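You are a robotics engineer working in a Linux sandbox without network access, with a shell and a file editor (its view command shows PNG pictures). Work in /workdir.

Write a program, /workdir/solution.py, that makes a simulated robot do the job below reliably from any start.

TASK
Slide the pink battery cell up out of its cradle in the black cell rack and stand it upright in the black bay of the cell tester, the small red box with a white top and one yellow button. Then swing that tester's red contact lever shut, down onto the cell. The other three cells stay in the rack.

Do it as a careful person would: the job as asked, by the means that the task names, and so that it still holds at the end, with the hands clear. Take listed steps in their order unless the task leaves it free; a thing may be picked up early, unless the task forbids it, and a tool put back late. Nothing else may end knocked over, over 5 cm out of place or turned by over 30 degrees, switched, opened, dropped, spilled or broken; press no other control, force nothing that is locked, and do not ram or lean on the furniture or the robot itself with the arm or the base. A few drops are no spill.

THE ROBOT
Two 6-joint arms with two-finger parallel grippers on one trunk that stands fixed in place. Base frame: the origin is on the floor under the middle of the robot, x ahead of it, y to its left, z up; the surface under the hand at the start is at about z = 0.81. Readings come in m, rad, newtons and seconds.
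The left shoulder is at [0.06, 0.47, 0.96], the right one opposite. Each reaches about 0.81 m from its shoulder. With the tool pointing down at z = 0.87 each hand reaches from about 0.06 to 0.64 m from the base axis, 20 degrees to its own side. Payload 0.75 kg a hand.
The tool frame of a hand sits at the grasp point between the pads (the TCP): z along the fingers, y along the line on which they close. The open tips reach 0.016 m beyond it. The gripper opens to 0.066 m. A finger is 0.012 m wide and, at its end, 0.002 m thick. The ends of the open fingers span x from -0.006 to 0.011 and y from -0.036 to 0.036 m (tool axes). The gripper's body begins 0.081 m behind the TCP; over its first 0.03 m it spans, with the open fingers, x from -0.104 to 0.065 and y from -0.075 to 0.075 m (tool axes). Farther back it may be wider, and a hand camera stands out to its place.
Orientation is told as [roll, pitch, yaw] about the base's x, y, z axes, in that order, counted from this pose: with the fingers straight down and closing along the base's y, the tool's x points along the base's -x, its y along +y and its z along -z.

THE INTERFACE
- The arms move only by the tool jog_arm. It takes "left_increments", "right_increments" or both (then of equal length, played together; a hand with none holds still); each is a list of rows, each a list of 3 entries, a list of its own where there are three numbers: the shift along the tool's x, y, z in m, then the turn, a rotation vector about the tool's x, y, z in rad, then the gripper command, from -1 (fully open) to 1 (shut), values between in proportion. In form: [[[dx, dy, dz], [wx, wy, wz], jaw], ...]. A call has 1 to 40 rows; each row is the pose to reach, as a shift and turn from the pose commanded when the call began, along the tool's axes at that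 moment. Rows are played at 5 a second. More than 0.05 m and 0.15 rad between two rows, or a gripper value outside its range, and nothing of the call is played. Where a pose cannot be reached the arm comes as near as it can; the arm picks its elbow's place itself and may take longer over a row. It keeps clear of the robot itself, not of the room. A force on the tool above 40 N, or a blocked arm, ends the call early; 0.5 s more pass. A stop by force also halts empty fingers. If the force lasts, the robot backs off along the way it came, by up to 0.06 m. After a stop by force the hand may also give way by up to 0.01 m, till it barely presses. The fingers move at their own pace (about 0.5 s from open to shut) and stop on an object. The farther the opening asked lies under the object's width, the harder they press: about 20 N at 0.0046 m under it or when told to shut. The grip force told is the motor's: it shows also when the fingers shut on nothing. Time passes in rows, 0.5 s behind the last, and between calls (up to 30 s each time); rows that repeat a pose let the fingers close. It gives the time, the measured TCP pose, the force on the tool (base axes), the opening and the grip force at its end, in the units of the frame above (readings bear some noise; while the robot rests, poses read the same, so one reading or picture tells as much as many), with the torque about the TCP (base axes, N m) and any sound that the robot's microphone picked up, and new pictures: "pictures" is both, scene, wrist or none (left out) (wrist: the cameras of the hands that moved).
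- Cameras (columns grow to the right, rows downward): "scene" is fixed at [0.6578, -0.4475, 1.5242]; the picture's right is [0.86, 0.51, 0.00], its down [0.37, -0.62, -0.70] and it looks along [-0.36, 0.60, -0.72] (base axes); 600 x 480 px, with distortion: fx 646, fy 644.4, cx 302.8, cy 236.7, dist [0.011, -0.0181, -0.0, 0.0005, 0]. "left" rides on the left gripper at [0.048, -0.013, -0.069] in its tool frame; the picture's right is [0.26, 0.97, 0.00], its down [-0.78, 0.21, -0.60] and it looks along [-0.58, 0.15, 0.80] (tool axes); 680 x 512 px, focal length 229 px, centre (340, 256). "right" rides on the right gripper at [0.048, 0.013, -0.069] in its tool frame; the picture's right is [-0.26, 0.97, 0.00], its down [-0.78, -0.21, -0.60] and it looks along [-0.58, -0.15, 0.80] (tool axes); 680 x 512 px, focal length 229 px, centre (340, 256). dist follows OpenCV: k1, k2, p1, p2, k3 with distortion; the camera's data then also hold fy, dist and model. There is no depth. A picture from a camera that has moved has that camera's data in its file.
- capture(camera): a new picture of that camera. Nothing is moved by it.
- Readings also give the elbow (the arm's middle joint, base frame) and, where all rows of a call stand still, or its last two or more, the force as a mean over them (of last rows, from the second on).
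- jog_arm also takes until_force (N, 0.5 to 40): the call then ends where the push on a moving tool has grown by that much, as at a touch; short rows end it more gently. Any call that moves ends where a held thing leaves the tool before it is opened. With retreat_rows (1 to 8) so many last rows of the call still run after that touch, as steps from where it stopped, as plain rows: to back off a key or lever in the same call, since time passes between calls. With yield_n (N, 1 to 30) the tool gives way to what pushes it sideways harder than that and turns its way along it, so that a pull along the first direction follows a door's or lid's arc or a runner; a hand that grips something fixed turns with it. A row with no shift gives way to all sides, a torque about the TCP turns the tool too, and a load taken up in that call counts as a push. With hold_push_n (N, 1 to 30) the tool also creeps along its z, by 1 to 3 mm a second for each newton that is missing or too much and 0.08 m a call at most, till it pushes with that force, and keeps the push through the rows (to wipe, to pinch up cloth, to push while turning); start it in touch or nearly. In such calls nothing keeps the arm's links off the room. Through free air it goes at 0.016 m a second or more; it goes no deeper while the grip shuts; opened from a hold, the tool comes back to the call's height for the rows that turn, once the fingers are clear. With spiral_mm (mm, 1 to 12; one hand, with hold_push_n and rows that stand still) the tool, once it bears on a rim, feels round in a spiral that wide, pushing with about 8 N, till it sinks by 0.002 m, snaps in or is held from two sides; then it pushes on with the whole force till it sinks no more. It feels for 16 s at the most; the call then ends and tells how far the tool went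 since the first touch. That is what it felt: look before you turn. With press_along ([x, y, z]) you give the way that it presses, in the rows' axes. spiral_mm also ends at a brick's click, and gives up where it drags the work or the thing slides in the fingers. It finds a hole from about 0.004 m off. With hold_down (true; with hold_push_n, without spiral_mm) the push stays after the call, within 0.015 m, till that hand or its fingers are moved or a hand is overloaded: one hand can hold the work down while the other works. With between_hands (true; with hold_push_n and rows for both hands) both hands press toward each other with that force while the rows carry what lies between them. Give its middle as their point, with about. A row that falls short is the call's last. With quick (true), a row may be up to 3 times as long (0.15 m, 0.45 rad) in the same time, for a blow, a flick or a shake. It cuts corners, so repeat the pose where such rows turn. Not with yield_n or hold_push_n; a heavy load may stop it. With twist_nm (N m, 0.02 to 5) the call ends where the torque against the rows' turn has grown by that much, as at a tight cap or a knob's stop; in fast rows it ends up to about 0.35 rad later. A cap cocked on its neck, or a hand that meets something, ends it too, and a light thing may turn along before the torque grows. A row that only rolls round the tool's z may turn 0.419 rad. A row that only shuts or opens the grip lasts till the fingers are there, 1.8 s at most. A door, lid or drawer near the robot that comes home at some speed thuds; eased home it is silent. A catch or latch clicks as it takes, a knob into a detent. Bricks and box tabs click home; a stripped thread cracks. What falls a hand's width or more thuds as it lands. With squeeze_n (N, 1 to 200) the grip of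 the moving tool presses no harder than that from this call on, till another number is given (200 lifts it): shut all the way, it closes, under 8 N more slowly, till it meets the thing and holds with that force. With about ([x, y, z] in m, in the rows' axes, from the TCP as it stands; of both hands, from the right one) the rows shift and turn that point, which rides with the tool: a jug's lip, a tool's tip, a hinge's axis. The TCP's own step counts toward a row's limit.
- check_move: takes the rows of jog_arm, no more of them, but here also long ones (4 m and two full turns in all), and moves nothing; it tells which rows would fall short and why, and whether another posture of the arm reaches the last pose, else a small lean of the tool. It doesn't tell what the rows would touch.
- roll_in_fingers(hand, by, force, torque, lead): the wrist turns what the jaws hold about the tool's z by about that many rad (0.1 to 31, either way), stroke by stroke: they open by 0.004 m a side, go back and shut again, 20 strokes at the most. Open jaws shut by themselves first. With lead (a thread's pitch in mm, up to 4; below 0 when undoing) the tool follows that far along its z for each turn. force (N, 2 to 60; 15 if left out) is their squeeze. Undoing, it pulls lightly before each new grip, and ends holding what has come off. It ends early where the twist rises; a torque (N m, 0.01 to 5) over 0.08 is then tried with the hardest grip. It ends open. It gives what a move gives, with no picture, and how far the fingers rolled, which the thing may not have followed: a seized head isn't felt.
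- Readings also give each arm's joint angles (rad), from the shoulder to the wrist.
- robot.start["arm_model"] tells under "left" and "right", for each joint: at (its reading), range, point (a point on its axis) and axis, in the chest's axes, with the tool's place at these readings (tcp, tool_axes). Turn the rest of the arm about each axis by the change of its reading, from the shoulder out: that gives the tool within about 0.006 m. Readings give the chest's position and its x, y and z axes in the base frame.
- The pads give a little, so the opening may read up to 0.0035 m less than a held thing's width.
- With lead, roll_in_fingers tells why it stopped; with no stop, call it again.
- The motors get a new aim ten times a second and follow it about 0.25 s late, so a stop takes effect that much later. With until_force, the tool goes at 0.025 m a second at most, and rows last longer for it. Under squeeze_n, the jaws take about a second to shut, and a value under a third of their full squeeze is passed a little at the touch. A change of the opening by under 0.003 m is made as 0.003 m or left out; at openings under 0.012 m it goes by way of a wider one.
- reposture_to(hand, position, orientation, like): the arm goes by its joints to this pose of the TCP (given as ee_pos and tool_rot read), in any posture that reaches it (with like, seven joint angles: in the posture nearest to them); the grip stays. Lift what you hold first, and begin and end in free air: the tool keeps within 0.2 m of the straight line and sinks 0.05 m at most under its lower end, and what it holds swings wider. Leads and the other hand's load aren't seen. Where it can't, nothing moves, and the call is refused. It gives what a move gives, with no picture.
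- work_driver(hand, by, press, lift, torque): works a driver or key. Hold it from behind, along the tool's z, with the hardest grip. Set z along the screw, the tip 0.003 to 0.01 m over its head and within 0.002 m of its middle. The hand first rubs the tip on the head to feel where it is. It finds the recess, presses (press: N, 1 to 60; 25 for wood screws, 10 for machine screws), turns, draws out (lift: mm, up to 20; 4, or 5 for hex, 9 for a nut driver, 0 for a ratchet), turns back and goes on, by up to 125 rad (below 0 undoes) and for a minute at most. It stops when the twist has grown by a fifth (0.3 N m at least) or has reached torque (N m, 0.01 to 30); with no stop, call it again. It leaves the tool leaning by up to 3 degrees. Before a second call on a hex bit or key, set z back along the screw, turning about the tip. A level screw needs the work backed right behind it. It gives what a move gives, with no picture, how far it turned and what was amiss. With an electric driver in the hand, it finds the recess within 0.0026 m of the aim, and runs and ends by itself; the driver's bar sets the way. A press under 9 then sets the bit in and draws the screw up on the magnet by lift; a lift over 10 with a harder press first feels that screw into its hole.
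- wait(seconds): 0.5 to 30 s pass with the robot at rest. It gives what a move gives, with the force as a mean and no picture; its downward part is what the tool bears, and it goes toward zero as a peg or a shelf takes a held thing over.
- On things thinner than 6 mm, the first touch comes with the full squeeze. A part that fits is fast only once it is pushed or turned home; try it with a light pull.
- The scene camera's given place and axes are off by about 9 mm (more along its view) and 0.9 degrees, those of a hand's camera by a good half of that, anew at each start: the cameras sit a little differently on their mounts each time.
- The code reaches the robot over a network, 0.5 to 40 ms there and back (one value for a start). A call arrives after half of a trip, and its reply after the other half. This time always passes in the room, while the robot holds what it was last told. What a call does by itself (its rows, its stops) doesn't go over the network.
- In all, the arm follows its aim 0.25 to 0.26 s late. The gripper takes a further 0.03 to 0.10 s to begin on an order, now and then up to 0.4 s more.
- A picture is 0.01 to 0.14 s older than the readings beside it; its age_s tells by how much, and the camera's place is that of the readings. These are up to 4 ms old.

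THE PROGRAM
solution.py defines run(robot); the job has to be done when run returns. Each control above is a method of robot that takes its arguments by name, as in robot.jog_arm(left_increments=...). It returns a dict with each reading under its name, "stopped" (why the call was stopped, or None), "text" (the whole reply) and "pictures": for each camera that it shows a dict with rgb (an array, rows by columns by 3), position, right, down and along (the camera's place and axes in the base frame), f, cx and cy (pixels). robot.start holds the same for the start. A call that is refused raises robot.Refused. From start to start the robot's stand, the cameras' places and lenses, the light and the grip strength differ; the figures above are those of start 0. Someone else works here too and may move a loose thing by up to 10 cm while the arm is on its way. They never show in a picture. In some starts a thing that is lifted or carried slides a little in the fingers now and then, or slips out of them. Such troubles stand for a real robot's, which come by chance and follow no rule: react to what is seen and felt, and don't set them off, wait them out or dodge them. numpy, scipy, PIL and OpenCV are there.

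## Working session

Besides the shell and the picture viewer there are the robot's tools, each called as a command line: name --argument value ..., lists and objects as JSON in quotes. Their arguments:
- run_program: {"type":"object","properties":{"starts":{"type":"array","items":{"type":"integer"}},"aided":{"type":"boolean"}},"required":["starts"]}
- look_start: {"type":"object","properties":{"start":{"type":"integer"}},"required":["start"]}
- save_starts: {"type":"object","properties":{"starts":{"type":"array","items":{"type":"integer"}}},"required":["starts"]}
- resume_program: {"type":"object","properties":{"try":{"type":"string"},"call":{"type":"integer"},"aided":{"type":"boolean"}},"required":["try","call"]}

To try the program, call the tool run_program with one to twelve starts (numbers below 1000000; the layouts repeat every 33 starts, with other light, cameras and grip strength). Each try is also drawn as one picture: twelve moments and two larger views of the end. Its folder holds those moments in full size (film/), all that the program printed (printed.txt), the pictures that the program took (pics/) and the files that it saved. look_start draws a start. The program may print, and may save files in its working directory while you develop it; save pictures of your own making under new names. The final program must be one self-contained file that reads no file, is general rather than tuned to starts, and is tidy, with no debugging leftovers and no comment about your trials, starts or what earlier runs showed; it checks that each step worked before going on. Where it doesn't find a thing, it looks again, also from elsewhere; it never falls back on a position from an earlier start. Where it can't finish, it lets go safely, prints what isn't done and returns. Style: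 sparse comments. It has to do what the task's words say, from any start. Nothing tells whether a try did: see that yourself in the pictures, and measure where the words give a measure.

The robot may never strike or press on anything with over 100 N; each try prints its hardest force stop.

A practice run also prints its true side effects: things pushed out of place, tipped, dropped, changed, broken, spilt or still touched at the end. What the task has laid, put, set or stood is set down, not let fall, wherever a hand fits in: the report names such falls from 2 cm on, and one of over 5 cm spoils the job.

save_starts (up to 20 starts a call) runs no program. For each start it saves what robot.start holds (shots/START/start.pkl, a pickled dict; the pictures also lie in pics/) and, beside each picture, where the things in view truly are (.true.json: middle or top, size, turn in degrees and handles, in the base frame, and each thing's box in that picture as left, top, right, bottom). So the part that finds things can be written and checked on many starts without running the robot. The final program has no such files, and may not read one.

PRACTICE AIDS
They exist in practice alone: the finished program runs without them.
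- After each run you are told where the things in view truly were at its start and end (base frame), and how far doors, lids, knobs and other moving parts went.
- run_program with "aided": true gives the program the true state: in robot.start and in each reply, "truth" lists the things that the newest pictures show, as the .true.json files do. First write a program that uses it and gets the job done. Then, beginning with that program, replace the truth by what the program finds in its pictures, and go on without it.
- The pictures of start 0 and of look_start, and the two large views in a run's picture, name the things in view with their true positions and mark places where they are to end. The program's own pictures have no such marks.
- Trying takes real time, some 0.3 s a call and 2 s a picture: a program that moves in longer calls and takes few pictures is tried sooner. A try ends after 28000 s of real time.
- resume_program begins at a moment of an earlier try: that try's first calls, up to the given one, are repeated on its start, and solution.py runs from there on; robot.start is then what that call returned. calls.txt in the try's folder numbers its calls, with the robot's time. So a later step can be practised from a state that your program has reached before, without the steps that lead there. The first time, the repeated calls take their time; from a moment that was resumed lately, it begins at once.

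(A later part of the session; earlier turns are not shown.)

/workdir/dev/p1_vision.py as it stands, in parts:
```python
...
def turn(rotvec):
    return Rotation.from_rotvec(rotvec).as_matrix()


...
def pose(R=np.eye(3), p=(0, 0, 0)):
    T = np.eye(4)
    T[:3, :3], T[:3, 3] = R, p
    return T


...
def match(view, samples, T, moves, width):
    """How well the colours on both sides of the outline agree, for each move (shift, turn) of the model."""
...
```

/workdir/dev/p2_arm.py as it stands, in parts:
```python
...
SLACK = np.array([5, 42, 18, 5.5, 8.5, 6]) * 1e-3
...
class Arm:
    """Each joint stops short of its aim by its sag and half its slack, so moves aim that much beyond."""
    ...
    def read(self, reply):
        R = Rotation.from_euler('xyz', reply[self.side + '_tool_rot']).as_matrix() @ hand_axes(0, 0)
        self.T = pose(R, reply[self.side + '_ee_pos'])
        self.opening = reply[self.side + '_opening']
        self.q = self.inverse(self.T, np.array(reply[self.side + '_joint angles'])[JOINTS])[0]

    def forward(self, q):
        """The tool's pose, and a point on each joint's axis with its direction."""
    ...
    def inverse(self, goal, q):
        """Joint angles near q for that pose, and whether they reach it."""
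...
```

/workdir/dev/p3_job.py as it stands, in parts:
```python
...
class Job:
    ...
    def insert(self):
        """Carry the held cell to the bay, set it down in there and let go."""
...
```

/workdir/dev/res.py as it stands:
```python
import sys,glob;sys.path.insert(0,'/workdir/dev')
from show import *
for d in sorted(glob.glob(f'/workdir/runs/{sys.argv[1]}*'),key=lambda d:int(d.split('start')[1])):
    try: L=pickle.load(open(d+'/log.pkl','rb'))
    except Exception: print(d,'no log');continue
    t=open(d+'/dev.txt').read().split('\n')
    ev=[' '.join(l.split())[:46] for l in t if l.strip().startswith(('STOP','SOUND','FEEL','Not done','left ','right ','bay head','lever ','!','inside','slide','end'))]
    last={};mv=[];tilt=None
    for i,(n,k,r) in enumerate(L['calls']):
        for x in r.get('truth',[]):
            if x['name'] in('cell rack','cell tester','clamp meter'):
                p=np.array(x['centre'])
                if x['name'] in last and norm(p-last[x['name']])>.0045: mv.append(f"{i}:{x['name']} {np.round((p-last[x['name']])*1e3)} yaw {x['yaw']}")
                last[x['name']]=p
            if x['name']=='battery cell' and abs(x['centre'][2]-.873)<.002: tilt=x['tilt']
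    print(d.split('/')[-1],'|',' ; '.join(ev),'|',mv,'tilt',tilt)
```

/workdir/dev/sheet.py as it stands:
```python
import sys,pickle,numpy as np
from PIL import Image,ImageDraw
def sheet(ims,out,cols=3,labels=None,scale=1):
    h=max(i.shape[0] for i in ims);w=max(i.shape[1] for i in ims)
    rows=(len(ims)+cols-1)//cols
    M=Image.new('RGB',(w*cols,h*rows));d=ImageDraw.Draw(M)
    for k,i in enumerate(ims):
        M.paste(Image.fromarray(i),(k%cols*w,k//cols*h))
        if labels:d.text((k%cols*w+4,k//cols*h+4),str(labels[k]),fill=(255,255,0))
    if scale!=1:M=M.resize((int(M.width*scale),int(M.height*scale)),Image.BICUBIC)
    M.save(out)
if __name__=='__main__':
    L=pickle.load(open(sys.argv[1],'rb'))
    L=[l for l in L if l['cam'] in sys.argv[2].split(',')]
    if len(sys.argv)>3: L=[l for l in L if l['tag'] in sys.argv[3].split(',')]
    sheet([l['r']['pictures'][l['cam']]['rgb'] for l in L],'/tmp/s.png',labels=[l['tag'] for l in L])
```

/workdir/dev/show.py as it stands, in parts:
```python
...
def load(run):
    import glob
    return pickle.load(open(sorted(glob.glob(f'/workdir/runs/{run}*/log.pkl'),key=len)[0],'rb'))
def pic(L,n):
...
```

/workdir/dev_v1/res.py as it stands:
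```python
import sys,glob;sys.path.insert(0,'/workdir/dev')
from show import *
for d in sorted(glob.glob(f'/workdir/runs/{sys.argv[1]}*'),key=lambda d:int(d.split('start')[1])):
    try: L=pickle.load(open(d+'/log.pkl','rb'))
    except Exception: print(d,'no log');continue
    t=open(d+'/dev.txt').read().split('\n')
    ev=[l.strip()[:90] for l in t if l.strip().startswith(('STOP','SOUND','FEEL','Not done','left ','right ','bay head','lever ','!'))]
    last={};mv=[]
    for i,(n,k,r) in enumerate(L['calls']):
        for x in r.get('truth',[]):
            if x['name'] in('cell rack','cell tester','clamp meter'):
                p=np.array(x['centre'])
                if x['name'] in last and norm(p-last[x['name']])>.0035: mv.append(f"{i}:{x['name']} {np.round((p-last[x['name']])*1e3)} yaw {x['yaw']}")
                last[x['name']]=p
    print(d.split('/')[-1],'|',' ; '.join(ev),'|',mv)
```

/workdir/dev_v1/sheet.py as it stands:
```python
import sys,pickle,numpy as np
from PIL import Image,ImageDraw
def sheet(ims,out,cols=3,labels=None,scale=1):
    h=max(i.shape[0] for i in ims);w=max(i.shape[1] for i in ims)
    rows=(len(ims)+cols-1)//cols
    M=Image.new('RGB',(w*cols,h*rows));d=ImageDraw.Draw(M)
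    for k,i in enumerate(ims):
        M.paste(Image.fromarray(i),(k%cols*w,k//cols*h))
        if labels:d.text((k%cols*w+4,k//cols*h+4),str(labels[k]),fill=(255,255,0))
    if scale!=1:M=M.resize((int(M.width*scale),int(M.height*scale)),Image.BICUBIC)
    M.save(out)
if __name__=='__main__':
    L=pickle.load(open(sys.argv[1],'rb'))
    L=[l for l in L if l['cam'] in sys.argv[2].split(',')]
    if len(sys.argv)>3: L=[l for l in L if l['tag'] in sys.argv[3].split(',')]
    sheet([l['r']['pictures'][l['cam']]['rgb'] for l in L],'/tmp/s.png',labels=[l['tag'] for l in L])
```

run_program --starts '[25,26,39,40]' --aided true

```text
start 25: the program ran to its end; ended at 278 s after 204 calls; force stops 0; side effects: none; picture: runs/021_start25/film.png
truly, at the start (base frame, m): battery cell middle [0.522, 0.13, 0.849], turned -90.0 degrees; cell tester bay top [0.535, -0.022, 0.841], turned -90.0 degrees; cell tester bay contact lever middle [0.535, 0.009, 0.93], turned to 95.0 degrees (shut 0.0, open 95.0); cell tester test button middle [0.54, -0.082, 0.843], slid to -0.0 (shut 0.0, open 0.003); second power console emergency stop button middle [0.67, 0.585, 0.89], slid to 0.0 (shut 0.0, open 0.008); battery cell middle [0.522, 0.084, 0.849], turned -90.0 degrees; cell tester middle [0.57, -0.05, 0.862], turned -90.0 degrees; clamp meter second range knob middle [0.525, -0.315, 0.854], turned to 0.0 degrees (shut 0.0, open 150.0); clamp meter middle [0.526, -0.317, 0.827], turned -168.0 degrees
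truly, at the end (base frame, m): battery cell middle [0.528, -0.017, 0.873], turned -75.0 degrees; cell tester bay top [0.528, -0.018, 0.841], turned -89.0 degrees; cell tester bay contact lever middle [0.528, -0.011, 0.911], turned to 0.8 degrees (shut 0.0, open 95.0); clamp meter second range knob middle [0.525, -0.315, 0.854], turned to 0.0 degrees (shut 0.0, open 150.0); clamp meter middle [0.526, -0.317, 0.827], turned -168.0 degrees; second clamp meter jaw trigger middle [0.56, -0.361, 0.827], turned to -0.0 degrees (shut 0.0, open 28.0); battery cell middle [0.522, 0.178, 0.849], turned -90.0 degrees; battery cell middle [0.578, 0.177, 0.849], turned -90.0 degrees; second power console direct voltage knob middle [0.691, -0.34, 0.93], turned to 0.0 degrees (shut 0.0, open 240.0); second power console voltage knob middle [0.691, 0.27, 0.925], turned to -0.0 degrees (shut 0.0, open 228.0); battery cell middle [0.521, 0.086, 0.849], turned -90.0 degrees; second desk left drawer middle [0.482, 0.31, 0.691], slid to 0.0 (shut 0.0, open 0.32); second desk right drawer middle [0.482, -0.29, 0.691], slid to 0.0 (shut 0.0, open 0.32); cell rack middle [0.55, 0.132, 0.823], turned -90.0 degrees; second power console start button middle [0.695, 0.462, 0.89], slid to -0.0 (shut 0.0, open 0.003); second power console direct current switch middle [0.695, -0.24, 0.91], turned to -7.0 degrees (shut -7.0, open 7.0)
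truly, parts that move: cell tester bay contact lever turns from 0 (shut) to 95 (open) degrees: 95 at the start, 0.6 to 95 on the way, 0.8 at the end; cell tester test button slides from 0 (shut) to 3 (open) mm: -0 at the start, -0 to -0 on the way, -0 at the end; second power console emergency stop button slides from 0 (shut) to 8 (open) mm: 0 at the start, 0 to 0 on the way, 0 at the end; clamp meter second range knob turns from 0 (shut) to 150 (open) degrees: 0 at the start, 0 to 0 on the way, 0 at the end; second clamp meter jaw trigger turns from 0 (shut) to 28 (open) degrees: -0 at the start, -0 to -0 on the way, -0 at the end; second power console direct voltage knob turns from 0 (shut) to 240 (open) degrees: 0 at the start, 0 to 0 on the way, 0 at the end; second desk right drawer slides from 0 (shut) to 320 (open) mm: 0 at the start, 0 to 0 on the way, 0 at the end; second power console direct current switch turns from -7 (shut) to 7 (open) degrees: -7 at the start, -7 to -7 on the way, -7 at the end
! fake move pick [-28. -80.   0.]
 ! the rack with the pink cell is not where it was
 ! fake move insert [  2. -32.   0.]
 ! the cell did not go into the bay
 ! the cell did not go into the bay
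 ! no grip on the cell suits the bay
 ! fake move shut_lever [  1. -27.   0.]
 Done: the pink cell stands in the bay and the lever is shut.

start 26: the program ran to its end; ended at 103 s after 63 calls; force stops 0; side effects: none; picture: runs/021_start26/film.png
truly, at the start (base frame, m): battery cell middle [0.522, 0.13, 0.849], turned -90.0 degrees; cell tester bay top [0.535, -0.022, 0.841], turned -90.0 degrees; cell tester bay contact lever middle [0.535, 0.009, 0.93], turned to 95.0 degrees (shut 0.0, open 95.0); battery cell middle [0.522, 0.176, 0.849], turned -90.0 degrees; battery cell middle [0.522, 0.084, 0.849], turned -90.0 degrees; cell tester test button middle [0.54, -0.082, 0.843], slid to -0.0 (shut 0.0, open 0.003); cell rack middle [0.55, 0.13, 0.823], turned -90.0 degrees; battery cell middle [0.578, 0.176, 0.849], turned -90.0 degrees; clamp meter second range knob middle [0.525, -0.315, 0.854], turned to 0.0 degrees (shut 0.0, open 150.0); clamp meter middle [0.526, -0.317, 0.827], turned -168.0 degrees; cell tester middle [0.57, -0.05, 0.862], turned -90.0 degrees; second clamp meter jaw trigger middle [0.56, -0.361, 0.827], turned to -0.0 degrees (shut 0.0, open 28.0); second power console direct current switch middle [0.695, -0.24, 0.91], turned to -7.0 degrees (shut -7.0, open 7.0); second power console voltage knob middle [0.691, 0.27, 0.925], turned to -0.0 degrees (shut 0.0, open 228.0); second desk right drawer middle [0.482, -0.29, 0.691], slid to 0.0 (shut 0.0, open 0.32); second desk left drawer middle [0.482, 0.31, 0.691], slid to 0.0 (shut 0.0, open 0.32)
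truly, at the end (base frame, m): battery cell middle [0.536, -0.022, 0.873], turned -95.0 degrees; cell tester bay top [0.535, -0.021, 0.841], turned -90.0 degrees; cell tester bay contact lever middle [0.535, -0.014, 0.91], turned to 0.7 degrees (shut 0.0, open 95.0); clamp meter second range knob middle [0.525, -0.315, 0.854], turned to 0.0 degrees (shut 0.0, open 150.0); clamp meter middle [0.526, -0.317, 0.827], turned -168.0 degrees; second clamp meter jaw trigger middle [0.56, -0.361, 0.827], turned to -0.0 degrees (shut 0.0, open 28.0); battery cell middle [0.522, 0.176, 0.849], turned -90.0 degrees; second power console direct voltage knob middle [0.691, -0.34, 0.93], turned to 0.0 degrees (shut 0.0, open 240.0); battery cell middle [0.578, 0.176, 0.849], turned -90.0 degrees; second power console voltage knob middle [0.691, 0.27, 0.925], turned to -0.0 degrees (shut 0.0, open 228.0); second desk right drawer middle [0.482, -0.29, 0.691], slid to 0.0 (shut 0.0, open 0.32); battery cell middle [0.522, 0.084, 0.849], turned -90.0 degrees; cell rack middle [0.55, 0.13, 0.823], turned -90.0 degrees; second power console direct current switch middle [0.695, -0.24, 0.91], turned to -7.0 degrees (shut -7.0, open 7.0); cell tester test button middle [0.54, -0.081, 0.843], slid to -0.0 (shut 0.0, open 0.003); second logic module first input switch middle [0.734, 0.382, 1.23], turned to -7.0 degrees (shut -7.0, open 7.0)
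truly, parts that move: cell tester bay contact lever turns from 0 (shut) to 95 (open) degrees: 95 at the start, 0.6 to 95 on the way, 0.7 at the end; cell tester test button slides from 0 (shut) to 3 (open) mm: -0 at the start, -0 to -0 on the way, -0 at the end; clamp meter second range knob turns from 0 (shut) to 150 (open) degrees: 0 at the start, 0 to 0 on the way, 0 at the end; second clamp meter jaw trigger turns from 0 (shut) to 28 (open) degrees: -0 at the start, -0 to -0 on the way, -0 at the end; second power console direct current switch turns from -7 (shut) to 7 (open) degrees: -7 at the start, -7 to -7 on the way, -7 at the end; second power console voltage knob turns from 0 (shut) to 228 (open) degrees: -0 at the start, -0 to -0 on the way, -0 at the end; second desk right drawer slides from 0 (shut) to 320 (open) mm: 0 at the start, 0 to 0 on the way, 0 at the end; second desk left drawer slides from 0 (shut) to 320 (open) mm: 0 at the start, 0 to 0 on the way, 0 at the end
! fake move pick [-2. 40.  0.]
 ! the rack with the pink cell is not where it was
 ! fake move insert [-28.  83.   0.]
 ! the cell tester is not where it was
 ! fake move shut_lever [ -1. -34.   0.]
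 ! the cell tester is not where it was
 Done: the pink cell stands in the bay and the lever is shut.

start 39: the program ran to its end; ended at 134 s after 76 calls; force stops 0; side effects: none; picture: runs/021_start39/film.png
truly, at the start (base frame, m): battery cell middle [0.522, 0.08, 0.849], turned -90.0 degrees; cell tester bay top [0.535, -0.072, 0.841], turned -90.0 degrees; cell tester bay contact lever middle [0.535, -0.041, 0.93], turned to 95.0 degrees (shut 0.0, open 95.0); clamp meter second range knob middle [0.525, -0.365, 0.854], turned to 0.0 degrees (shut 0.0, open 150.0); cell tester test button middle [0.54, -0.132, 0.843], slid to -0.0 (shut 0.0, open 0.003); clamp meter middle [0.526, -0.367, 0.827], turned -168.0 degrees; cell tester middle [0.57, -0.1, 0.862], turned -90.0 degrees; second clamp meter jaw trigger middle [0.56, -0.411, 0.827], turned to -0.0 degrees (shut 0.0, open 28.0); battery cell middle [0.522, 0.126, 0.849], turned -90.0 degrees; battery cell middle [0.522, 0.034, 0.849], turned -90.0 degrees; second power console direct current switch middle [0.695, -0.29, 0.91], turned to -7.0 degrees (shut -7.0, open 7.0); second power console direct voltage knob middle [0.691, -0.39, 0.93], turned to 0.0 degrees (shut 0.0, open 240.0); second desk right drawer middle [0.482, -0.34, 0.691], slid to 0.0 (shut 0.0, open 0.32); battery cell middle [0.578, 0.126, 0.849], turned -90.0 degrees; cell rack middle [0.55, 0.08, 0.823], turned -90.0 degrees
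truly, at the end (base frame, m): battery cell middle [0.535, -0.071, 0.873], turned -93.0 degrees; cell tester bay top [0.535, -0.072, 0.841], turned -90.0 degrees; cell tester bay contact lever middle [0.535, -0.064, 0.911], turned to 0.9 degrees (shut 0.0, open 95.0); clamp meter second range knob middle [0.525, -0.365, 0.854], turned to 0.0 degrees (shut 0.0, open 150.0); clamp meter middle [0.526, -0.367, 0.827], turned -168.0 degrees; second clamp meter jaw trigger middle [0.56, -0.411, 0.827], turned to -0.0 degrees (shut 0.0, open 28.0); second power console direct voltage knob middle [0.691, -0.39, 0.93], turned to 0.0 degrees (shut 0.0, open 240.0); battery cell middle [0.521, 0.122, 0.849], turned -89.0 degrees; cell tester test button middle [0.54, -0.132, 0.843], slid to -0.0 (shut 0.0, open 0.003); second desk right drawer middle [0.482, -0.34, 0.691], slid to 0.0 (shut 0.0, open 0.32); second power console start button middle [0.695, 0.412, 0.89], slid to -0.0 (shut 0.0, open 0.003); second power console emergency stop button middle [0.67, 0.535, 0.89], slid to 0.0 (shut 0.0, open 0.008); second power console stop button middle [0.695, 0.47, 0.89], slid to -0.0 (shut 0.0, open 0.003); battery cell middle [0.577, 0.123, 0.849], turned -89.0 degrees; second power console voltage knob middle [0.691, 0.22, 0.925], turned to -0.0 degrees (shut 0.0, open 228.0)
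truly, parts that move: cell tester bay contact lever turns from 0 (shut) to 95 (open) degrees: 95 at the start, 0.4 to 95 on the way, 0.9 at the end; clamp meter second range knob turns from 0 (shut) to 150 (open) degrees: 0 at the start, 0 to 0 on the way, 0 at the end; cell tester test button slides from 0 (shut) to 3 (open) mm: -0 at the start, -0 to -0 on the way, -0 at the end; second clamp meter jaw trigger turns from 0 (shut) to 28 (open) degrees: -0 at the start, -0 to -0 on the way, -0 at the end; second power console direct current switch turns from -7 (shut) to 7 (open) degrees: -7 at the start, -7 to -7 on the way, -7 at the end; second power console direct voltage knob turns from 0 (shut) to 240 (open) degrees: 0 at the start, 0 to 0 on the way, 0 at the end; second desk right drawer slides from 0 (shut) to 320 (open) mm: 0 at the start, 0 to 0 on the way, 0 at the end; second power console voltage knob turns from 0 (shut) to 228 (open) degrees: -0 at the start, -0 to -0 on the way, -0 at the end
! fake move pick [-71.  22.   0.]
 ! the rack with the pink cell is not where it was
 ! the cell slid in the fingers
 ! fake move insert [ 23. -94.   0.]
 ! the cell tester is not where it was
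 ! the cell tester is not where it was
 ! fake move shut_lever [  1. -31.   0.]
 ! the cell tester is not where it was
 Done: the pink cell stands in the bay and the lever is shut.

start 40: the program ran to its end; ended at 100 s after 60 calls; force stops 0; side effects: none; picture: runs/021_start40/film.png
truly, at the start (base frame, m): battery cell middle [0.522, 0.18, 0.849], turned -90.0 degrees; cell tester bay top [0.535, 0.028, 0.841], turned -90.0 degrees; cell tester bay contact lever middle [0.535, 0.059, 0.93], turned to 95.0 degrees (shut 0.0, open 95.0); battery cell middle [0.522, 0.134, 0.849], turned -90.0 degrees; battery cell middle [0.522, 0.226, 0.849], turned -90.0 degrees; cell rack middle [0.55, 0.18, 0.823], turned -90.0 degrees; battery cell middle [0.578, 0.226, 0.849], turned -90.0 degrees; cell tester test button middle [0.54, -0.032, 0.843], slid to -0.0 (shut 0.0, open 0.003); cell tester middle [0.57, 0.0, 0.862], turned -90.0 degrees; clamp meter second range knob middle [0.525, -0.265, 0.854], turned to 0.0 degrees (shut 0.0, open 150.0); clamp meter middle [0.526, -0.267, 0.827], turned -168.0 degrees; second power console voltage knob middle [0.691, 0.32, 0.925], turned to -0.0 degrees (shut 0.0, open 228.0); second desk left drawer middle [0.482, 0.36, 0.691], slid to 0.0 (shut 0.0, open 0.32)
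truly, at the end (base frame, m): battery cell middle [0.534, 0.027, 0.873], turned -80.0 degrees; cell tester bay top [0.535, 0.028, 0.841], turned -90.0 degrees; cell tester bay contact lever middle [0.535, 0.035, 0.911], turned to 0.9 degrees (shut 0.0, open 95.0); clamp meter second range knob middle [0.525, -0.265, 0.854], turned to 0.0 degrees (shut 0.0, open 150.0); battery cell middle [0.521, 0.226, 0.849], turned -90.0 degrees; clamp meter middle [0.526, -0.267, 0.827], turned -168.0 degrees; second clamp meter jaw trigger middle [0.56, -0.311, 0.827], turned to -0.0 degrees (shut 0.0, open 28.0); battery cell middle [0.577, 0.226, 0.849], turned -90.0 degrees; battery cell middle [0.521, 0.134, 0.849], turned -90.0 degrees; cell rack middle [0.549, 0.18, 0.823], turned -90.0 degrees; second power console voltage knob middle [0.691, 0.32, 0.925], turned to -0.0 degrees (shut 0.0, open 228.0); second power console direct voltage knob middle [0.691, -0.29, 0.93], turned to 0.0 degrees (shut 0.0, open 240.0); second desk right drawer middle [0.482, -0.24, 0.691], slid to 0.0 (shut 0.0, open 0.32); second logic module first input switch middle [0.734, 0.432, 1.23], turned to -7.0 degrees (shut -7.0, open 7.0)
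truly, parts that move: cell tester bay contact lever turns from 0 (shut) to 95 (open) degrees: 95 at the start, 0.7 to 95 on the way, 0.9 at the end; cell tester test button slides from 0 (shut) to 3 (open) mm: -0 at the start, -0 to -0 on the way, -0 at the end; clamp meter second range knob turns from 0 (shut) to 150 (open) degrees: 0 at the start, 0 to 0 on the way, 0 at the end; second power console voltage knob turns from 0 (shut) to 228 (open) degrees: -0 at the start, -0 to -0 on the way, -0 at the end; second desk left drawer slides from 0 (shut) to 320 (open) mm: 0 at the start, 0 to 0 on the way, 0 at the end; second clamp meter jaw trigger turns from 0 (shut) to 28 (open) degrees: -0 at the start, -0 to -0 on the way, -0 at the end; second power console direct voltage knob turns from 0 (shut) to 240 (open) degrees: 0 at the start, 0 to 0 on the way, 0 at the end; second desk right drawer slides from 0 (shut) to 320 (open) mm: 0 at the start, 0 to 0 on the way, 0 at the end
! fake move pick [-10. -42.   0.]
 ! the rack with the pink cell is not where it was
 ! fake move insert [-68.  22.   0.]
 ! the cell tester is not where it was
 ! fake move shut_lever [-19.   8.   0.]
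 Done: the pink cell stands in the bay and the lever is shut.
```

```bash
cd /workdir && python3 dev/res.py 021 | cut -c1-900; sed -n 22,110p runs/021_start25/dev.txt | cut -c1-130
```

```text
021_start25 | left 0 70 ; ! fake move pick [-28. -80. 0.] ; ! the rack with the pink cell is not where it  ; left 0 70 ; bay heading 0 1.4 ; ! fake move insert [ 2. -32. 0.] ; inside? [ 0.7 -4.4] -0.2 ; inside? [ 1.2 -2.3] -0.4 ; inside? [-0.7 -3.4] -0.4 ; inside? [ 1.5 -3.3] -0.6 ; inside? [-2.5 -1.2] -0.2 ; inside? [ 5.1 -4.1] -0.5 ; ! the cell did not go into the bay ; bay heading 0 1.1 ; inside? [ 0.5 -2.4] -0.0 ; inside? [ 1.7 -2.7] -0.2 ; inside? [-0.5 -2.5] -0.1 ; inside? [ 2. -3.5] -0.2 ; inside? [-3.1 -2.6] -0.1 ; inside? [ 5.9 -3.4] 0.1 ; ! the cell did not go into the bay ; bay heading 0 1.0 ; ! no grip on the cell suits the bay ; end 164 58 0.78 0.82 ; right -10 62 ; bay heading 8 0.0 ; inside? [-0.2 0.2] -8.4 ; lever right 12 66 0.1 ; ! fake move shut_lever [ 1. -27. 0.] ; lever angle 2 | [] tilt 0
021_start26 | left 0 70 ; ! fake move pick [-2. 40. 0.] ; ! the rack with the pink cell is not where it  ; left 0 70 ; slide 24 -4.5 ; bay heading -4 0.9 ; ! fake move insert [-28. 83. 0.] ; ! the cell tester is not where it was ; bay heading -4 1.0 ; inside? [-0.5 -0.3] -8.5 ; lever left -16 66 0.2 ; ! fake move shut_lever [ -1. -34. 0.] ; ! the cell tester is not where it was ; lever left -16 66 0.2 ; lever angle 2 | [] tilt 0
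021_start39 | right 16 70 ; ! fake move pick [-71. 22. 0.] ; ! the rack with the pink cell is not where it  ; right 16 70 ; ! the cell slid in the fingers ; bay heading 8 0.0 ; ! fake move insert [ 23. -94. 0.] ; ! the cell tester is not where it was ; bay heading 12 0.0 ; ! the cell tester is not where it was ; bay heading 12 0.0 ; inside? [-0.6 0.9] -6.7 ; lever right 4 62 0.0 ; ! fake move shut_lever [ 1. -31. 0.] ; ! the cell tester is not where it was ; lever right 4 62 0.0 ; lever angle 2 | [] tilt 0
021_start40 | left 0 70 ; ! fake move pick [-10. -42. 0.] ; ! the rack with the pink cell is not where it  ; left 0 70 ; bay heading 4 0.2 ; ! fake move insert [-68. 22. 0.] ; ! the cell tester is not where it was ; bay heading 8 0.0 ; inside? [-0.4 -0.1] -5.7 ; lever left -4 62 0.0 ; ! fake move shut_lever [-19. 8. 0.] ; lever angle 2 | [] tilt 0
20 move l [512.8 126.7 859.4] err [ 2.1  1.9 -0.5] 0.2 deg F [-9.7, 10.3, 6.0] q 1.76 0.87
21 move l [512.8 126.7 859.4] err [-0.3  0.8 -0.3] 0.3 deg F [9.4, -10.5, -10.7] q 1.76 0.88
22 fit 15 0.78 [-0.  -0.5 -0.3] [ 0.  -0.3  0. ]
23 move l [514.6 125.9 856.1] err [ 2.1  1.  -0.6] 0.4 deg F [-10.3, 8.7, 7.4] q 1.74 0.88
24 move l [514.6 125.9 856.1] err [-0.   0.8 -0. ] 0.3 deg F [9.5, -11.7, -10.0] q 1.75 0.89
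26 move l [513.9 129.7 887.5] err [-0.4  1.7 -1.7] 0.2 deg F [10.4, -12.3, -10.1] q 1.78 0.86
27 near [0.2 0.  0.4] [-0.4  0.3]
27 fit 13 0.75 [ 0.  -1.1  0.6] [-0.1  0.  -0.7]
bay heading 0 1.4
! fake move insert [  2. -32.   0.]
28 move l [478.3 -55.8 923.5] err [-0.4  1.9 -7.4] 0.3 deg F [-9.5, 24.8, 3.3] q 0.90 1.07
29 near [-1.1 -0.3  0.1] [-1.2 -0.6]
29 fit 13 0.92 [-11.1  23.4  -8.1] [ -2.2  -0.1 -14.2]
30 move l [526.2 -23.7 908.4] err [-0.2 -1.8 -0.6] 0.2 deg F [-9.9, 16.7, 3.5] q 0.96 0.96
31 near [ 0.  -0.   0.5] [1. 0.]
31 fit 13 0.82 [ 0.2 -0.9  1.6] [0.1 0.2 0.1]
   foot [-0.5 -0.9] 5.1
   foot [-0.5 -1. ] 5.0
   foot [ 0.5 -0.4] 5.0
34 move l [526.8 -25.8 894.7] err [ 0.3 -2.6  7.9] 0.9 deg F [-12.7, 20.4, 7.5] q 0.95 0.95
35 fit 13 0.85 [ 0.   0.7 -0.2] [-0.1  0.2 -0. ]
   inside? [ 0.7 -4.4] -0.2
36 move l [527.  -27.6 910.8] err [-1.2  0.5 -7.3] 1.1 deg F [10.0, -16.9, -8.8] q 0.96 0.95
37 move l [527.  -23.8 909.5] err [-0.6  2.  -5. ] 0.4 deg F [11.5, -20.8, -8.7] q 0.98 0.95
38 move l [527.  -23.8 909.5] err [0.1 0.4 0.8] 0.3 deg F [-4.2, 9.9, -4.1] q 0.96 0.96
39 near [0.3 0.  0.4] [-0.   0.1]
39 fit 13 0.83 [ 0.  -0.8  0.3] [ 0.  -0.1 -0.1]
   foot [0.1 1.3] 7.6
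   foot [ 0.6 -0.3] 10.6
   foot [-0.  -0.9] 10.5
   foot [ 0.1 -1.2] 11.3
   foot [ 0.6 -1.7] 11.7
   foot [ 0.4 -0.9] 10.1
46 move l [526.8 -25.4 894.8] err [ 0.6 -0.5  7.5] 0.7 deg F [-12.6, 19.6, 7.3] q 0.96 0.96
47 fit 13 0.87 [-0.2  0.9 -0.1] [-0.1  0.1  0. ]
   inside? [ 1.2 -2.3] -0.4
48 move l [527.3 -25.1 910.6] err [-0.8  0.7 -6.4] 0.9 deg F [14.5, -22.5, -8.1] q 0.96 0.96
49 move l [524.8 -23.7 909.6] err [-0.9  1.3 -5. ] 0.7 deg F [13.6, -22.2, -8.5] q 0.99 0.96
50 move l [524.8 -23.7 909.6] err [ 0.1 -0.7 -0.1] 0.2 deg F [-0.5, 1.2, -7.2] q 0.97 0.96
51 near [0.3 0.  0.5] [ 0.7 -0. ]
51 fit 13 0.81 [-1.2  0.4  0.3] [ 0.2 -0.2  0. ]
   foot [-0.5 -0.8] 6.6
   foot [-0.3 -1.3] 8.0
   foot [-0.6 -0.9] 7.0
   foot [-2.5  0.4] 5.3
55 move l [523.6 -24.6 894.8] err [ 0.8 -1.6  7.6] 0.7 deg F [-11.1, 20.8, 6.6] q 0.97 0.96
56 fit 13 0.84 [-0.3  0.5 -0.3] [-0.1  0.2 -0. ]
   inside? [-0.7 -3.4] -0.4
57 move l [524.3 -25.4 910.7] err [-0.7  1.  -3.5] 0.3 deg F [14.5, -23.7, -8.0] q 0.98 0.96
58 move l [527.4 -22.9 909.6] err [ 0.  -0.4 -1.1] 0.4 deg F [5.2, -8.5, -7.0] q 0.97 0.95
59 near [-0.  -0.   0.4] [-0.4 -0.2]
59 fit 13 0.81 [-0.  -0.5 -0. ] [ 0.1 -0.1  0.2]
   foot [2.1 0.1] 5.6
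60 move l [527.5 -24.7 895. ] err [-0.7 -1.8  7.4] 0.6 deg F [-15.0, 22.2, 8.3] q 0.96 0.95
61 fit 13 0.85 [ 0.1  0.7 -0.2] [-0.   0.1 -0.1]
   inside? [ 1.5 -3.3] -0.6
62 move l [526.7 -25.7 910.9] err [-1.3  2.  -6.3] 0.8 deg F [10.8, -18.9, -8.9] q 0.97 0.96
63 move l [521.3 -22.9 909.6] err [-0.4  0.9 -5.1] 0.4 deg F [13.2, -20.5, -9.4] q 1.00 0.96
64 move l [521.3 -22.9 909.6] err [ 0.1 -1.1  4.4] 0.4 deg F [6.0, -10.4, -7.8] q 0.99 0.96
65 move l [521.3 -22.9 909.6] err [-0.1  1.  -2. ] 0.2 deg F [2.2, -4.8, 3.6] q 1.00 0.96
66 near [-0.  -0.   0.4] [1.4 0. ]
66 fit 13 0.84 [-1.3  0.5  0.5] [ 0.  -0.1  0.1]
   foot [-2.7  0.7] 4.9
   foot [-3.4  2. ] 2.8
   foot [-3.6  2.7] 2.3
   foot [-3.5  0.4] 6.2
70 move l [520.4 -24.3 894.9] err [ 1.2 -0.2  7.6] 0.5 deg F [-13.4, 24.7, 7.9] q 0.98 0.96
71 fit 13 0.86 [ 0.1  0.3 -0.2] [-0.   0.1  0. ]
   inside? [-2.5 -1.2] -0.2
72 move l [521.5 -23.7 910.7] err [-0.9  1.1 -2.2] 0.6 deg F [12.8, -23.0, -8.2] q 0.99 0.97
73 move l [527.9 -22.2 909.6] err [0.2 0.4 1.2] 0.2 deg F [-12.5, 21.4, 4.4] q 0.97 0.96
74 near [ 0.1 -0.   0.1] [-0.7 -0. ]
74 fit 13 0.83 [ 0.1 -1.   0.4] [-0.  -0.   0.1]
   foot [4.3 1.3] 7.9
   foot [ 5.5 -0.3] 6.3
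   foot [ 5.6 -0.4] 6.3
   foot [ 5.6 -0.4] 6.3
   foot [ 3.6 -0.3] 3.7
79 move l [528.1 -24.4 895.1] err [ 0.6 -2.4  7.4] 0.6 deg F [-13.3, 20.6, 5.7] q 0.95 0.95
80 fit 13 0.79 [-0.1  1.  -0.6] [ 0.1 -0.   0. ]
   inside? [ 5.1 -4.1] -0.5
! the cell did not go into the bay
81 move l [471.7 -24.6 951.1] err [-0.3  0.2 -3. ] 0.3 deg F [12.7, -21.7, -6.6] q 1.15 1.03
bay heading 0 1.1
82 move l [ 435.2    8.2 1003.2] err [-1.8 -3.5  3.8] 0.8 deg F [-0.6, 1.7, -8.3] q 1.14 1.01
83 near [ 0.   0.3 -0.1] [-4.5 -0.4]
83 fit 13 0.92 [ 1.   9.3 -0.9] [2.  1.1 2.7]
84 move l [465.9 -18.2 915.5] err [-0.3  1.6  0.5] 0.3 deg F [-7.4, 19.8, 2.5] q 1.19 1.00
85 near [-0.1 -0.3  0.9] [2.2 0. ]
```

```bash
cd /workdir && cat > dev/j6.py <<'E'
import sys,glob;sys.path.insert(0,'/workdir/dev')
from show import *
exec(open('/workdir/dev/p2_arm.py').read())
np.set_printoptions(precision=1,suppress=True,linewidth=200,sign=' ')
class R: pass
def trace(run,a,b):
    L=load(run);r=R();r.start=L['calls'][0][2]
    side=[list(k)[0].split('_')[0] for n,k,_ in L['calls'][a:b] if n=='jog_arm'][0]
    arm=Arm(r,side);aim=arm.T;qa=arm.q
    for i,(n,k,rep) in enumerate(L['calls'][:b]):
        if n=='jog_arm' and side+'_increments' in k:
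            row=k[side+'_increments'][-1];aim=aim@pose(turn(row[1]),row[0]);q0=arm.q;arm.read(rep)
            qa0=qa;qa=arm.inverse(aim,arm.q)[0]
            if i>=a: print(i,len(k[side+'_increments']),'daim',(qa-qa0)*1e3,'dq',(arm.q-q0)*1e3,'lead',(qa-arm.q)*1e3,arm.T[:3,3]*1e3)
    T,points,axes=arm.forward(arm.q)
    J=np.c_[np.cross(axes,T[:3,3]-points),axes].T
    print('mrad per mm x,y,z');print(inv(J)[:,:3].T)
    print('mm per 10 mrad');print(J[:3]*10)
trace('021_start25',30,71)
trace('020_start36',20,48)
E
python3 dev/j6.py
```

```text
30 10 daim [-107.2  -19.5   83.6  -72.8 -125.6   97.5] dq [-100.5  -15.1   63.5  -63.4 -115.    84.5] lead [ -2.  -13.4 -11.9  13.1  -7.5  -4.6] [526.  -25.5 907.8]
32 1 daim [-1.4 -3.6  4.1 -0.6 -1.3  0.3] dq [-0.4 -0.8  1.6 -1.2 -2.3  0.6] lead [ -2.9 -16.2  -9.4  13.7  -6.5  -4.9] [526.1 -25.6 907.8]
33 1 daim [-1.3 -4.1  5.1 -1.  -1.4  0.9] dq [-1.9 -0.2  0.9 -1.3 -1.9  1.3] lead [ -2.3 -20.1  -5.2  14.   -5.9  -5.3] [527.  -25.  907.7]
34 8 daim [  7.1  34.9 -15.5 -20.3  -3.4  32.2] dq [  2.2  17.4  -8.7 -22.6  -5.1  25.5] lead [  2.5  -2.6 -12.1  16.2  -4.3   1.3] [527.1 -28.4 902.6]
36 5 daim [ -0.5 -67.   19.    5.6   6.3 -20.5] dq [  0.8  -8.4   8.4  10.4   2.  -22.8] lead [  1.3 -61.2  -1.4  11.4   0.    3.6] [525.8 -27.1 903.5]
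37 4 daim [ -6.5  -6.4   4.5  26.5   5.8 -24.7] dq [ -5.  -15.2  17.1  17.8   2.1  -6.7] lead [ -0.2 -52.4 -14.   20.1   3.7 -14.4] [526.4 -21.8 904.5]
38 3 daim [  5.    8.4 -18.    3.2   1.4  -4.8] dq [  0.7  -1.  -18.2  13.    5.2 -19.1] lead [  4.1 -43.1 -13.8  10.4  -0.1  -0.1] [527.1 -23.4 910.3]
40 1 daim [ 1.1  6.7 -8.1  1.2  1.3 -1.5] dq [ 0.7 -0.1 -8.4  1.6  2.2 -2.6] lead [  4.5 -36.2 -13.6  10.   -1.    1.1] [527.4 -24.5 913.4]
41 1 daim [ 0.7  1.8  3.4 -3.5 -0.3  6.5] dq [ 1.5  1.  -2.   1.   1.5 -0.9] lead [  3.7 -35.4  -8.1   5.4  -2.8   8.5] [526.8 -25.1 913.4]
42 1 daim [-0.5  1.1  5.  -4.3 -1.5  7.3] dq [-0.1 -1.2  0.2 -0.8 -1.1  2.1] lead [  3.4 -33.1  -3.3   1.8  -3.1  13.7] [526.9 -25.3 914.2]
43 1 daim [-0.6 -0.3  7.8 -5.4 -1.8  9. ] dq [-0.   0.8 -0.1 -5.7  0.4 13.7] lead [  2.8 -34.1   4.6   2.1  -5.2   9. ] [527.2 -25.4 914.6]
44 1 daim [-0.3 -2.5 12.4 -7.  -1.9 11.9] dq [ 0.2  0.6  6.1 -6.5  0.7  8.9] lead [  2.2 -37.2  11.    1.6  -7.8  12. ] [526.9 -24.7 912.9]
45 1 daim [-0.   0.7  6.  -4.7 -1.   8. ] dq [-0.3 -0.5  2.1 -2.5 -0.7  5.4] lead [  2.5 -36.   14.8  -0.5  -8.2  14.6] [527.  -24.5 912.8]
46 10 daim [  2.4  59.9 -34.4 -11.7  -1.   22.8] dq [  1.1  24.   -2.9 -28.9  -2.   38.4] lead [  3.8  -0.2 -16.6  16.7  -7.2  -0.9] [527.4 -25.9 902.3]
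48 5 daim [ -1.5 -69.9  25.2   5.1  10.6 -18.4] dq [  0.7  -7.9   6.5   7.1   4.8 -19.9] lead [  1.6 -62.2   2.1  14.7  -1.4   0.6] [526.5 -24.4 904.2]
49 3 daim [ -0.3 -11.3  12.6  23.8 -10.9 -33.3] dq [  0.1 -18.7  23.8  17.7  -7.1 -23.2] lead [  1.2 -54.8  -9.1  20.8  -5.3  -9.5] [523.9 -22.4 904.6]
50 3 daim [ -0.4  -1.2 -24.    3.6   2.1  -2.4] dq [  0.    0.1 -16.    7.5   0.7  -8.8] lead [  0.7 -56.  -17.   16.9  -3.9  -3. ] [524.9 -24.4 909.5]
52 1 daim [ 1.3 -4.1 10.4 -4.2  0.2  7.8] dq [-0.2 -2.8  1.7 -1.5 -1.   8.2] lead [  2.3 -57.3  -8.4  14.2  -2.8  -3.3] [525.  -24.4 910.9]
53 1 daim [ 1.3 -3.1 13.4 -7.  -0.4 12.7] dq [ 0.3  0.2  4.3 -4.4  0.3 10.1] lead [  3.2 -60.6   0.7  11.6  -3.5  -0.7] [524.7 -24.  909.8]
54 1 daim [ 1.1 -3.3 10.1 -4.5  0.   8.5] dq [ 2.  -4.1 14.2 -5.4  1.4 10.3] lead [  2.4 -59.8  -3.3  12.5  -5.   -2.6] [522.9 -22.9 908. ]
55 8 daim [  0.4  78.9 -30.1 -12.2  -2.6  23.4] dq [  0.7  24.4 -23.5 -10.7  -0.5  16.9] lead [ 2.1 -5.2 -9.9 11.  -7.   3.9] [524.4 -26.2 902.4]
57 5 daim [ -0.5 -65.9  14.3  14.4  11.  -23.7] dq [ -0.4 -17.1  16.6   0.9  -0.7  -6. ] lead [  2.  -54.  -12.3  24.5   4.7 -13.8] [523.6 -24.4 907.2]
58 3 daim [-10.6   8.4 -21.1  13.8 -13.4 -31. ] dq [ -7.4   2.2 -17.3  24.1  -4.1 -35.6] lead [ -1.2 -47.8 -16.1  14.1  -4.6  -9.1] [527.4 -23.3 908.5]
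60 8 daim [  6.1  65.1 -11.3 -17.2  -3.   31.4] dq [  2.9  16.5  -6.5 -17.3  -5.   16.1] lead [  1.9   0.8 -20.8  14.2  -2.6   6.2] [526.8 -26.5 902.4]
62 5 daim [ -0.5 -72.2  26.7  10.1   6.7 -28.6] dq [  0.9 -11.8  13.    6.7   8.1 -13.8] lead [  0.5 -59.7  -7.2  17.6  -4.   -8.6] [525.4 -23.7 904.6]
63 4 daim [  8.9 -13.9  29.4  -2.1  12.   17.5] dq [  5.9 -13.7  27.3  -5.8   6.   17.5] lead [  3.5 -59.8  -5.   21.3   2.1  -8.6] [520.9 -22.  904.5]
64 3 daim [ -1.2  -3.1 -20.7   1.1  -2.1  -9.7] dq [  1.   -9.  -11.2   4.5   2.  -12.7] lead [  1.3 -54.  -14.6  17.8  -2.   -5.6] [521.4 -24.  914. ]
65 3 daim [-4.  43.4 20.8  1.1 -6.8  8.6] dq [-2.   2.5 11.8  0.7 -4.  13.2] lead [ -0.7 -13.1  -5.7  18.3  -4.8 -10.2] [521.2 -21.9 907.6]
67 1 daim [ 2.1 -2.2  0.4  1.7  2.2 -1.8] dq [-0.1 -0.1  5.9  0.3 -0.3  0.8] lead [  1.4 -15.2 -11.2  19.8  -2.4 -12.8] [520.7 -21.  905.4]
68 1 daim [  2.   -1.3  -8.6   7.3   3.5 -11.5] dq [-0.   0.3 -0.1  2.7  1.4 -8. ] lead [  3.4 -16.7 -19.7  24.4  -0.3 -16.4] [520.6 -20.6 904.9]
69 1 daim [  2.3   1.3 -13.8   9.1   4.3 -14.6] dq [  1.5  -0.4 -14.9  12.4   2.6 -20.7] lead [  4.2 -15.  -18.7  21.1   1.4 -10.3] [520.6 -22.6 909. ]
70 8 daim [  1.2  32.  -11.9 -23.3  -8.9  28.8] dq [  0.5  20.  -11.4 -15.9  -1.2  14.3] lead [  5.   -3.  -19.2  13.7  -6.3   4.1] [521.6 -24.5 902.5]
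mrad per mm x,y,z
[[-1.6  2.1 -4.2  1.  -1.1 -2.8]
 [-0.9 -3.7  7.5 -2.9 -1.3  4.4]
 [ 0.  -1.7 -0.1  1.3  0.3 -2.2]]
mm per 10 mrad
[[-4.9 -0.3 -0.9 -0.5  0.2 -0. ]
 [-4.6  0.5  1.5  0.4  1.9  0. ]
 [-0.  -6.6 -3.8 -1.5  0.5 -0. ]]
20 14 daim [ -54.  -482.6  897.  -384.6   85.8  609.9] dq [ -49.1 -498.6  886.7 -368.9   88.4  594.6] lead [ -2.6 -28.    6.3  -6.7   5.8   7.9] [466.8 -81.2 913.4]
22 9 daim [ -91.2  152.  -222.8   27.1  -99.3 -118.8] dq [ -91.5  115.2 -212.6   30.3  -88.9 -118.8] lead [-2.3  8.8 -3.9 -9.9 -4.6  7.9] [524.6 -68.8 909.1]
24 8 daim [  0.9  28.1  18.8 -30.9  15.3  44.6] dq [ -0.   12.1   6.6 -42.3   9.1  43.9] lead [-1.4 24.8  8.3  1.5  1.6  8.7] [524.9 -68.5 904.9]
26 4 daim [  0.2 -70.5  -0.9   8.   -8.6 -23.8] dq [ -0.7 -10.1   0.9  19.6  -4.2 -21.3] lead [ -0.6 -35.6   6.5 -10.2  -2.8   6.1] [524.6 -69.6 908.1]
27 3 daim [  0.1  -2.5 -15.7  21.5  -8.3 -24. ] dq [  0.1  -2.2  -4.5  16.3  -7.8 -18.8] lead [ -0.5 -35.9  -4.7  -5.   -3.3   0.9] [524.4 -68.7 908.5]
29 8 daim [ -0.2  69.5  19.7 -34.6  14.   47.9] dq [ -0.   10.1   5.6 -35.2   9.1  36.2] lead [-0.8 23.4  9.4 -4.4  1.6 12.6] [524.7 -68.7 905.1]
31 4 daim [  0.1 -71.7  -1.3  14.9  -8.5 -31. ] dq [  0.5  -9.8  -1.9  23.2  -0.4 -23.9] lead [ -1.1 -38.4  10.  -12.7  -6.5   5.5] [524.5 -69.6 909.2]
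32 3 daim [  6.2  -4.9   7.4  20.   -2.9 -15.8] dq [  3.9  -7.7   6.   15.1  -6.2 -15.7] lead [  1.3 -35.6  11.4  -7.9  -3.2   5.3] [521.5 -69.  909.3]
34 1 daim [-1.4  0.9 -4.4  2.6 -1.8 -4.7] dq [ 0.5  0.7 -0.7  3.3 -0.2 -6.1] lead [ -0.6 -35.4   7.8  -8.5  -4.9   6.7] [521.3 -68.9 908.8]
35 1 daim [-1.7  0.3 -5.4  4.1 -2.3 -7. ] dq [-0.8 -0.3  2.4 -3.8 -2.9  1.5] lead [ -1.4 -34.8  -0.1  -0.6  -4.3  -1.8] [521.2 -69.  908.2]
36 1 daim [-1.7 -0.5 -6.5  6.  -2.7 -9.6] dq [ -0.9  -0.6  -2.   11.1  -4.2 -15.3] lead [ -2.3 -34.7  -4.5  -5.6  -2.8   4. ] [521.3 -69.2 907.7]
37 1 daim [ -1.4  -0.5  -8.6   8.6  -2.8 -12.8] dq [-1.6 -0.8 -5.5  6.3 -1.7 -8.7] lead [ -2.1 -34.3  -7.6  -3.3  -4.   -0.2] [522.5 -69.  909.4]
38 1 daim [ 0.   0.9 -4.3  3.6 -0.6 -4.9] dq [-1.  -0.5 -5.4  3.9 -3.5 -7.1] lead [ -1.1 -33.   -6.4  -3.6  -1.1   2.1] [523.4 -68.1 910.9]
39 8 daim [  0.1  70.   22.3 -43.9  12.7  56.6] dq [  0.5  15.8   3.8 -39.3   9.6  46.8] lead [-1.6 21.2 12.  -8.1  2.  11.9] [523.8 -67.6 905.2]
41 5 daim [  0.4 -72.6 -19.3  20.4  -9.  -33.2] dq [  0.9 -16.   -7.6  32.1  -4.5 -34. ] lead [ -2.1 -35.4   0.3 -19.9  -2.4  12.6] [523.9 -66.9 913.7]
42 3 daim [-5.3 48.3 -7.9 -3.8  9.  10.9] dq [-5.4  3.3 -1.7 -8.4  0.4 12.9] lead [ -2.1   9.6  -5.9 -15.3   6.2  10.7] [526.5 -68.6 913.3]
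44 9 daim [  0.5  31.   21.2 -35.5   6.1  50.5] dq [  0.6  31.4   2.6 -35.5   6.9  47.8] lead [ -2.2   9.2  12.8 -15.4   5.4  13.4] [526.2 -68.3 898. ]
46 6 daim [  0.7  31.9  -5.2 -31.1   7.2  42. ] dq [ -1.9  29.2   1.9 -34.8   4.8  44. ] lead [  0.3  12.    5.8 -11.6   7.8  11.4] [526.6 -68.8 883.9]
mrad per mm x,y,z
[[-1.7  1.5 -3.1  0.2 -1.7 -1.8]
 [ 1.3  2.  -4.2  3.3  0.4 -3.4]
 [ 0.  -2.2  0.1  2.1 -0.5 -2.9]]
mm per 10 mrad
[[-4.  -0.5 -1.6 -0.2  0.6  0. ]
 [ 4.7 -0.6 -2.1 -0.9 -1.5 -0. ]
 [ 0.  -6.  -3.6 -1.   1.2  0. ]]
```

```bash
cd /workdir && cat > dev/j7.py <<'E'
import sys,glob,re;sys.path.insert(0,'/workdir/dev')
from show import *
exec(open('/workdir/dev/p2_arm.py').read())
np.set_printoptions(precision=1,suppress=True,linewidth=200,sign=' ')
class R: pass
data=[]
for d in sorted(glob.glob('/workdir/runs/01[4-9]_*')+glob.glob('/workdir/runs/02*')):
    try: L=pickle.load(open(d+'/log.pkl','rb'))
    except Exception: continue
    txt=open(d+'/dev.txt').read().split('\n')
    moves={int(l.split()[0]):l for l in txt if re.match(r'\d+ move',l)}
    r=R();r.start=L['calls'][0][2]
    for side in('left','right'):
        arm=Arm(r,side);aim=arm.T;seq=[];ok=True
        for i,(n,k,rep) in enumerate(L['calls']):
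            if n=='jog_arm' and side+'_increments' in k:
                if rep['stopped'] or len(k)>1: break
                rows=k[side+'_increments'];A=[aim@pose(turn(r_[1]),r_[0]) for r_ in rows];aim=A[-1];q0=arm.q;arm.read(rep)
                qa=arm.inverse(aim,arm.q)[0]
                if i in moves and len(A)>2:
                    qb=arm.inverse(A[-3],qa)[0]
                    contact=i+2<len(L['calls']) and any(l.strip().startswith('inside') for l in txt[txt.index(moves[i]):txt.index(moves[i])+4])
                    if not contact: seq.append((qa-arm.q,np.sign(qa-qb),arm.q-q0))
        if len(seq)>6: data.append((d[-12:],side,seq))
pickle.dump(data,open('/tmp/leads.pkl','wb'))
def score(a,b,S=SLACK):
    E=[];F=[]
    for _,_,seq in data:
        sag=np.zeros(6);sl=S.copy()
        for k,(lead,sg,dq) in enumerate(seq):
            use=np.abs(dq)>.004
            e=lead-(sag+sg*sl/2)
            if k>3:E.append(np.where(use,e,np.nan))
            sag+=a*e*use;sl=np.clip(sl+b*e*sg*use,.3*S,2.2*S)
        F.append(sl)
    return np.sqrt(np.nanmean(np.square(E),0))*1e3,np.nanmedian(np.abs(E),0)*1e3,np.mean(F,0)*1e3,np.std(F,0)*1e3
for a,b in((.5,0),(.3,0),(.5,.2),(.4,.2),(.4,.4),(.3,.3),(.3,.5),(.2,.3)): print(a,b,*score(a,b))
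E
python3 dev/j7.py
```

```text
0.5 0 [ 4.1  8.6  6.1  6.6  4.8  6.8] [ 1.4  3.5  4.1  4.4  3.2  4.5] [  5.   42.   18.    5.5   8.5   6. ] [ 0.  0.  0.  0.  0.  0.]
0.3 0 [ 4.1  8.8  5.9  6.3  4.6  6.5] [ 1.3  4.2  4.   4.2  3.1  4.2] [  5.   42.   18.    5.5   8.5   6. ] [ 0.  0.  0.  0.  0.  0.]
0.5 0.2 [ 4.1  8.7  5.9  6.7  4.9  6.8] [ 1.4  3.5  3.8  4.4  3.2  4.4] [  4.1  35.   14.6   4.6   8.1   5.9] [ 2.2  3.2  2.4  2.3  2.   2.9]
0.4 0.2 [ 4.1  8.7  5.9  6.5  4.8  6.7] [ 1.3  3.7  3.8  4.4  3.1  4.3] [  4.2  35.   14.7   4.8   8.2   6. ] [ 2.2  3.1  2.4  2.3  1.9  2.8]
0.4 0.4 [ 4.2  9.   6.   6.6  4.9  6.7] [ 1.4  3.5  3.8  4.4  3.2  4.3] [  3.8  31.1  15.3   4.7   9.    6.4] [ 2.9  4.7  3.3  3.1  2.5  3.7]
0.3 0.3 [ 4.1  9.   5.9  6.4  4.8  6.6] [ 1.3  3.7  3.7  4.4  3.2  4.2] [  4.   33.   15.    5.    8.4   6.4] [ 2.8  3.8  2.8  2.7  2.2  3.3]
0.3 0.5 [ 4.2  9.3  6.1  6.5  4.9  6.6] [ 1.3  3.4  3.8  4.5  3.3  4.3] [  3.7  28.9  15.9   4.8   9.4   6.6] [ 3.   5.8  3.8  3.3  2.7  3.9]
0.2 0.3 [ 4.1  9.5  5.9  6.4  4.7  6.5] [ 1.3  4.   3.7  4.4  3.3  4.2] [  4.   32.9  15.1   5.2   8.3   6.6] [ 2.8  3.8  2.8  2.8  2.1  3.3]
```

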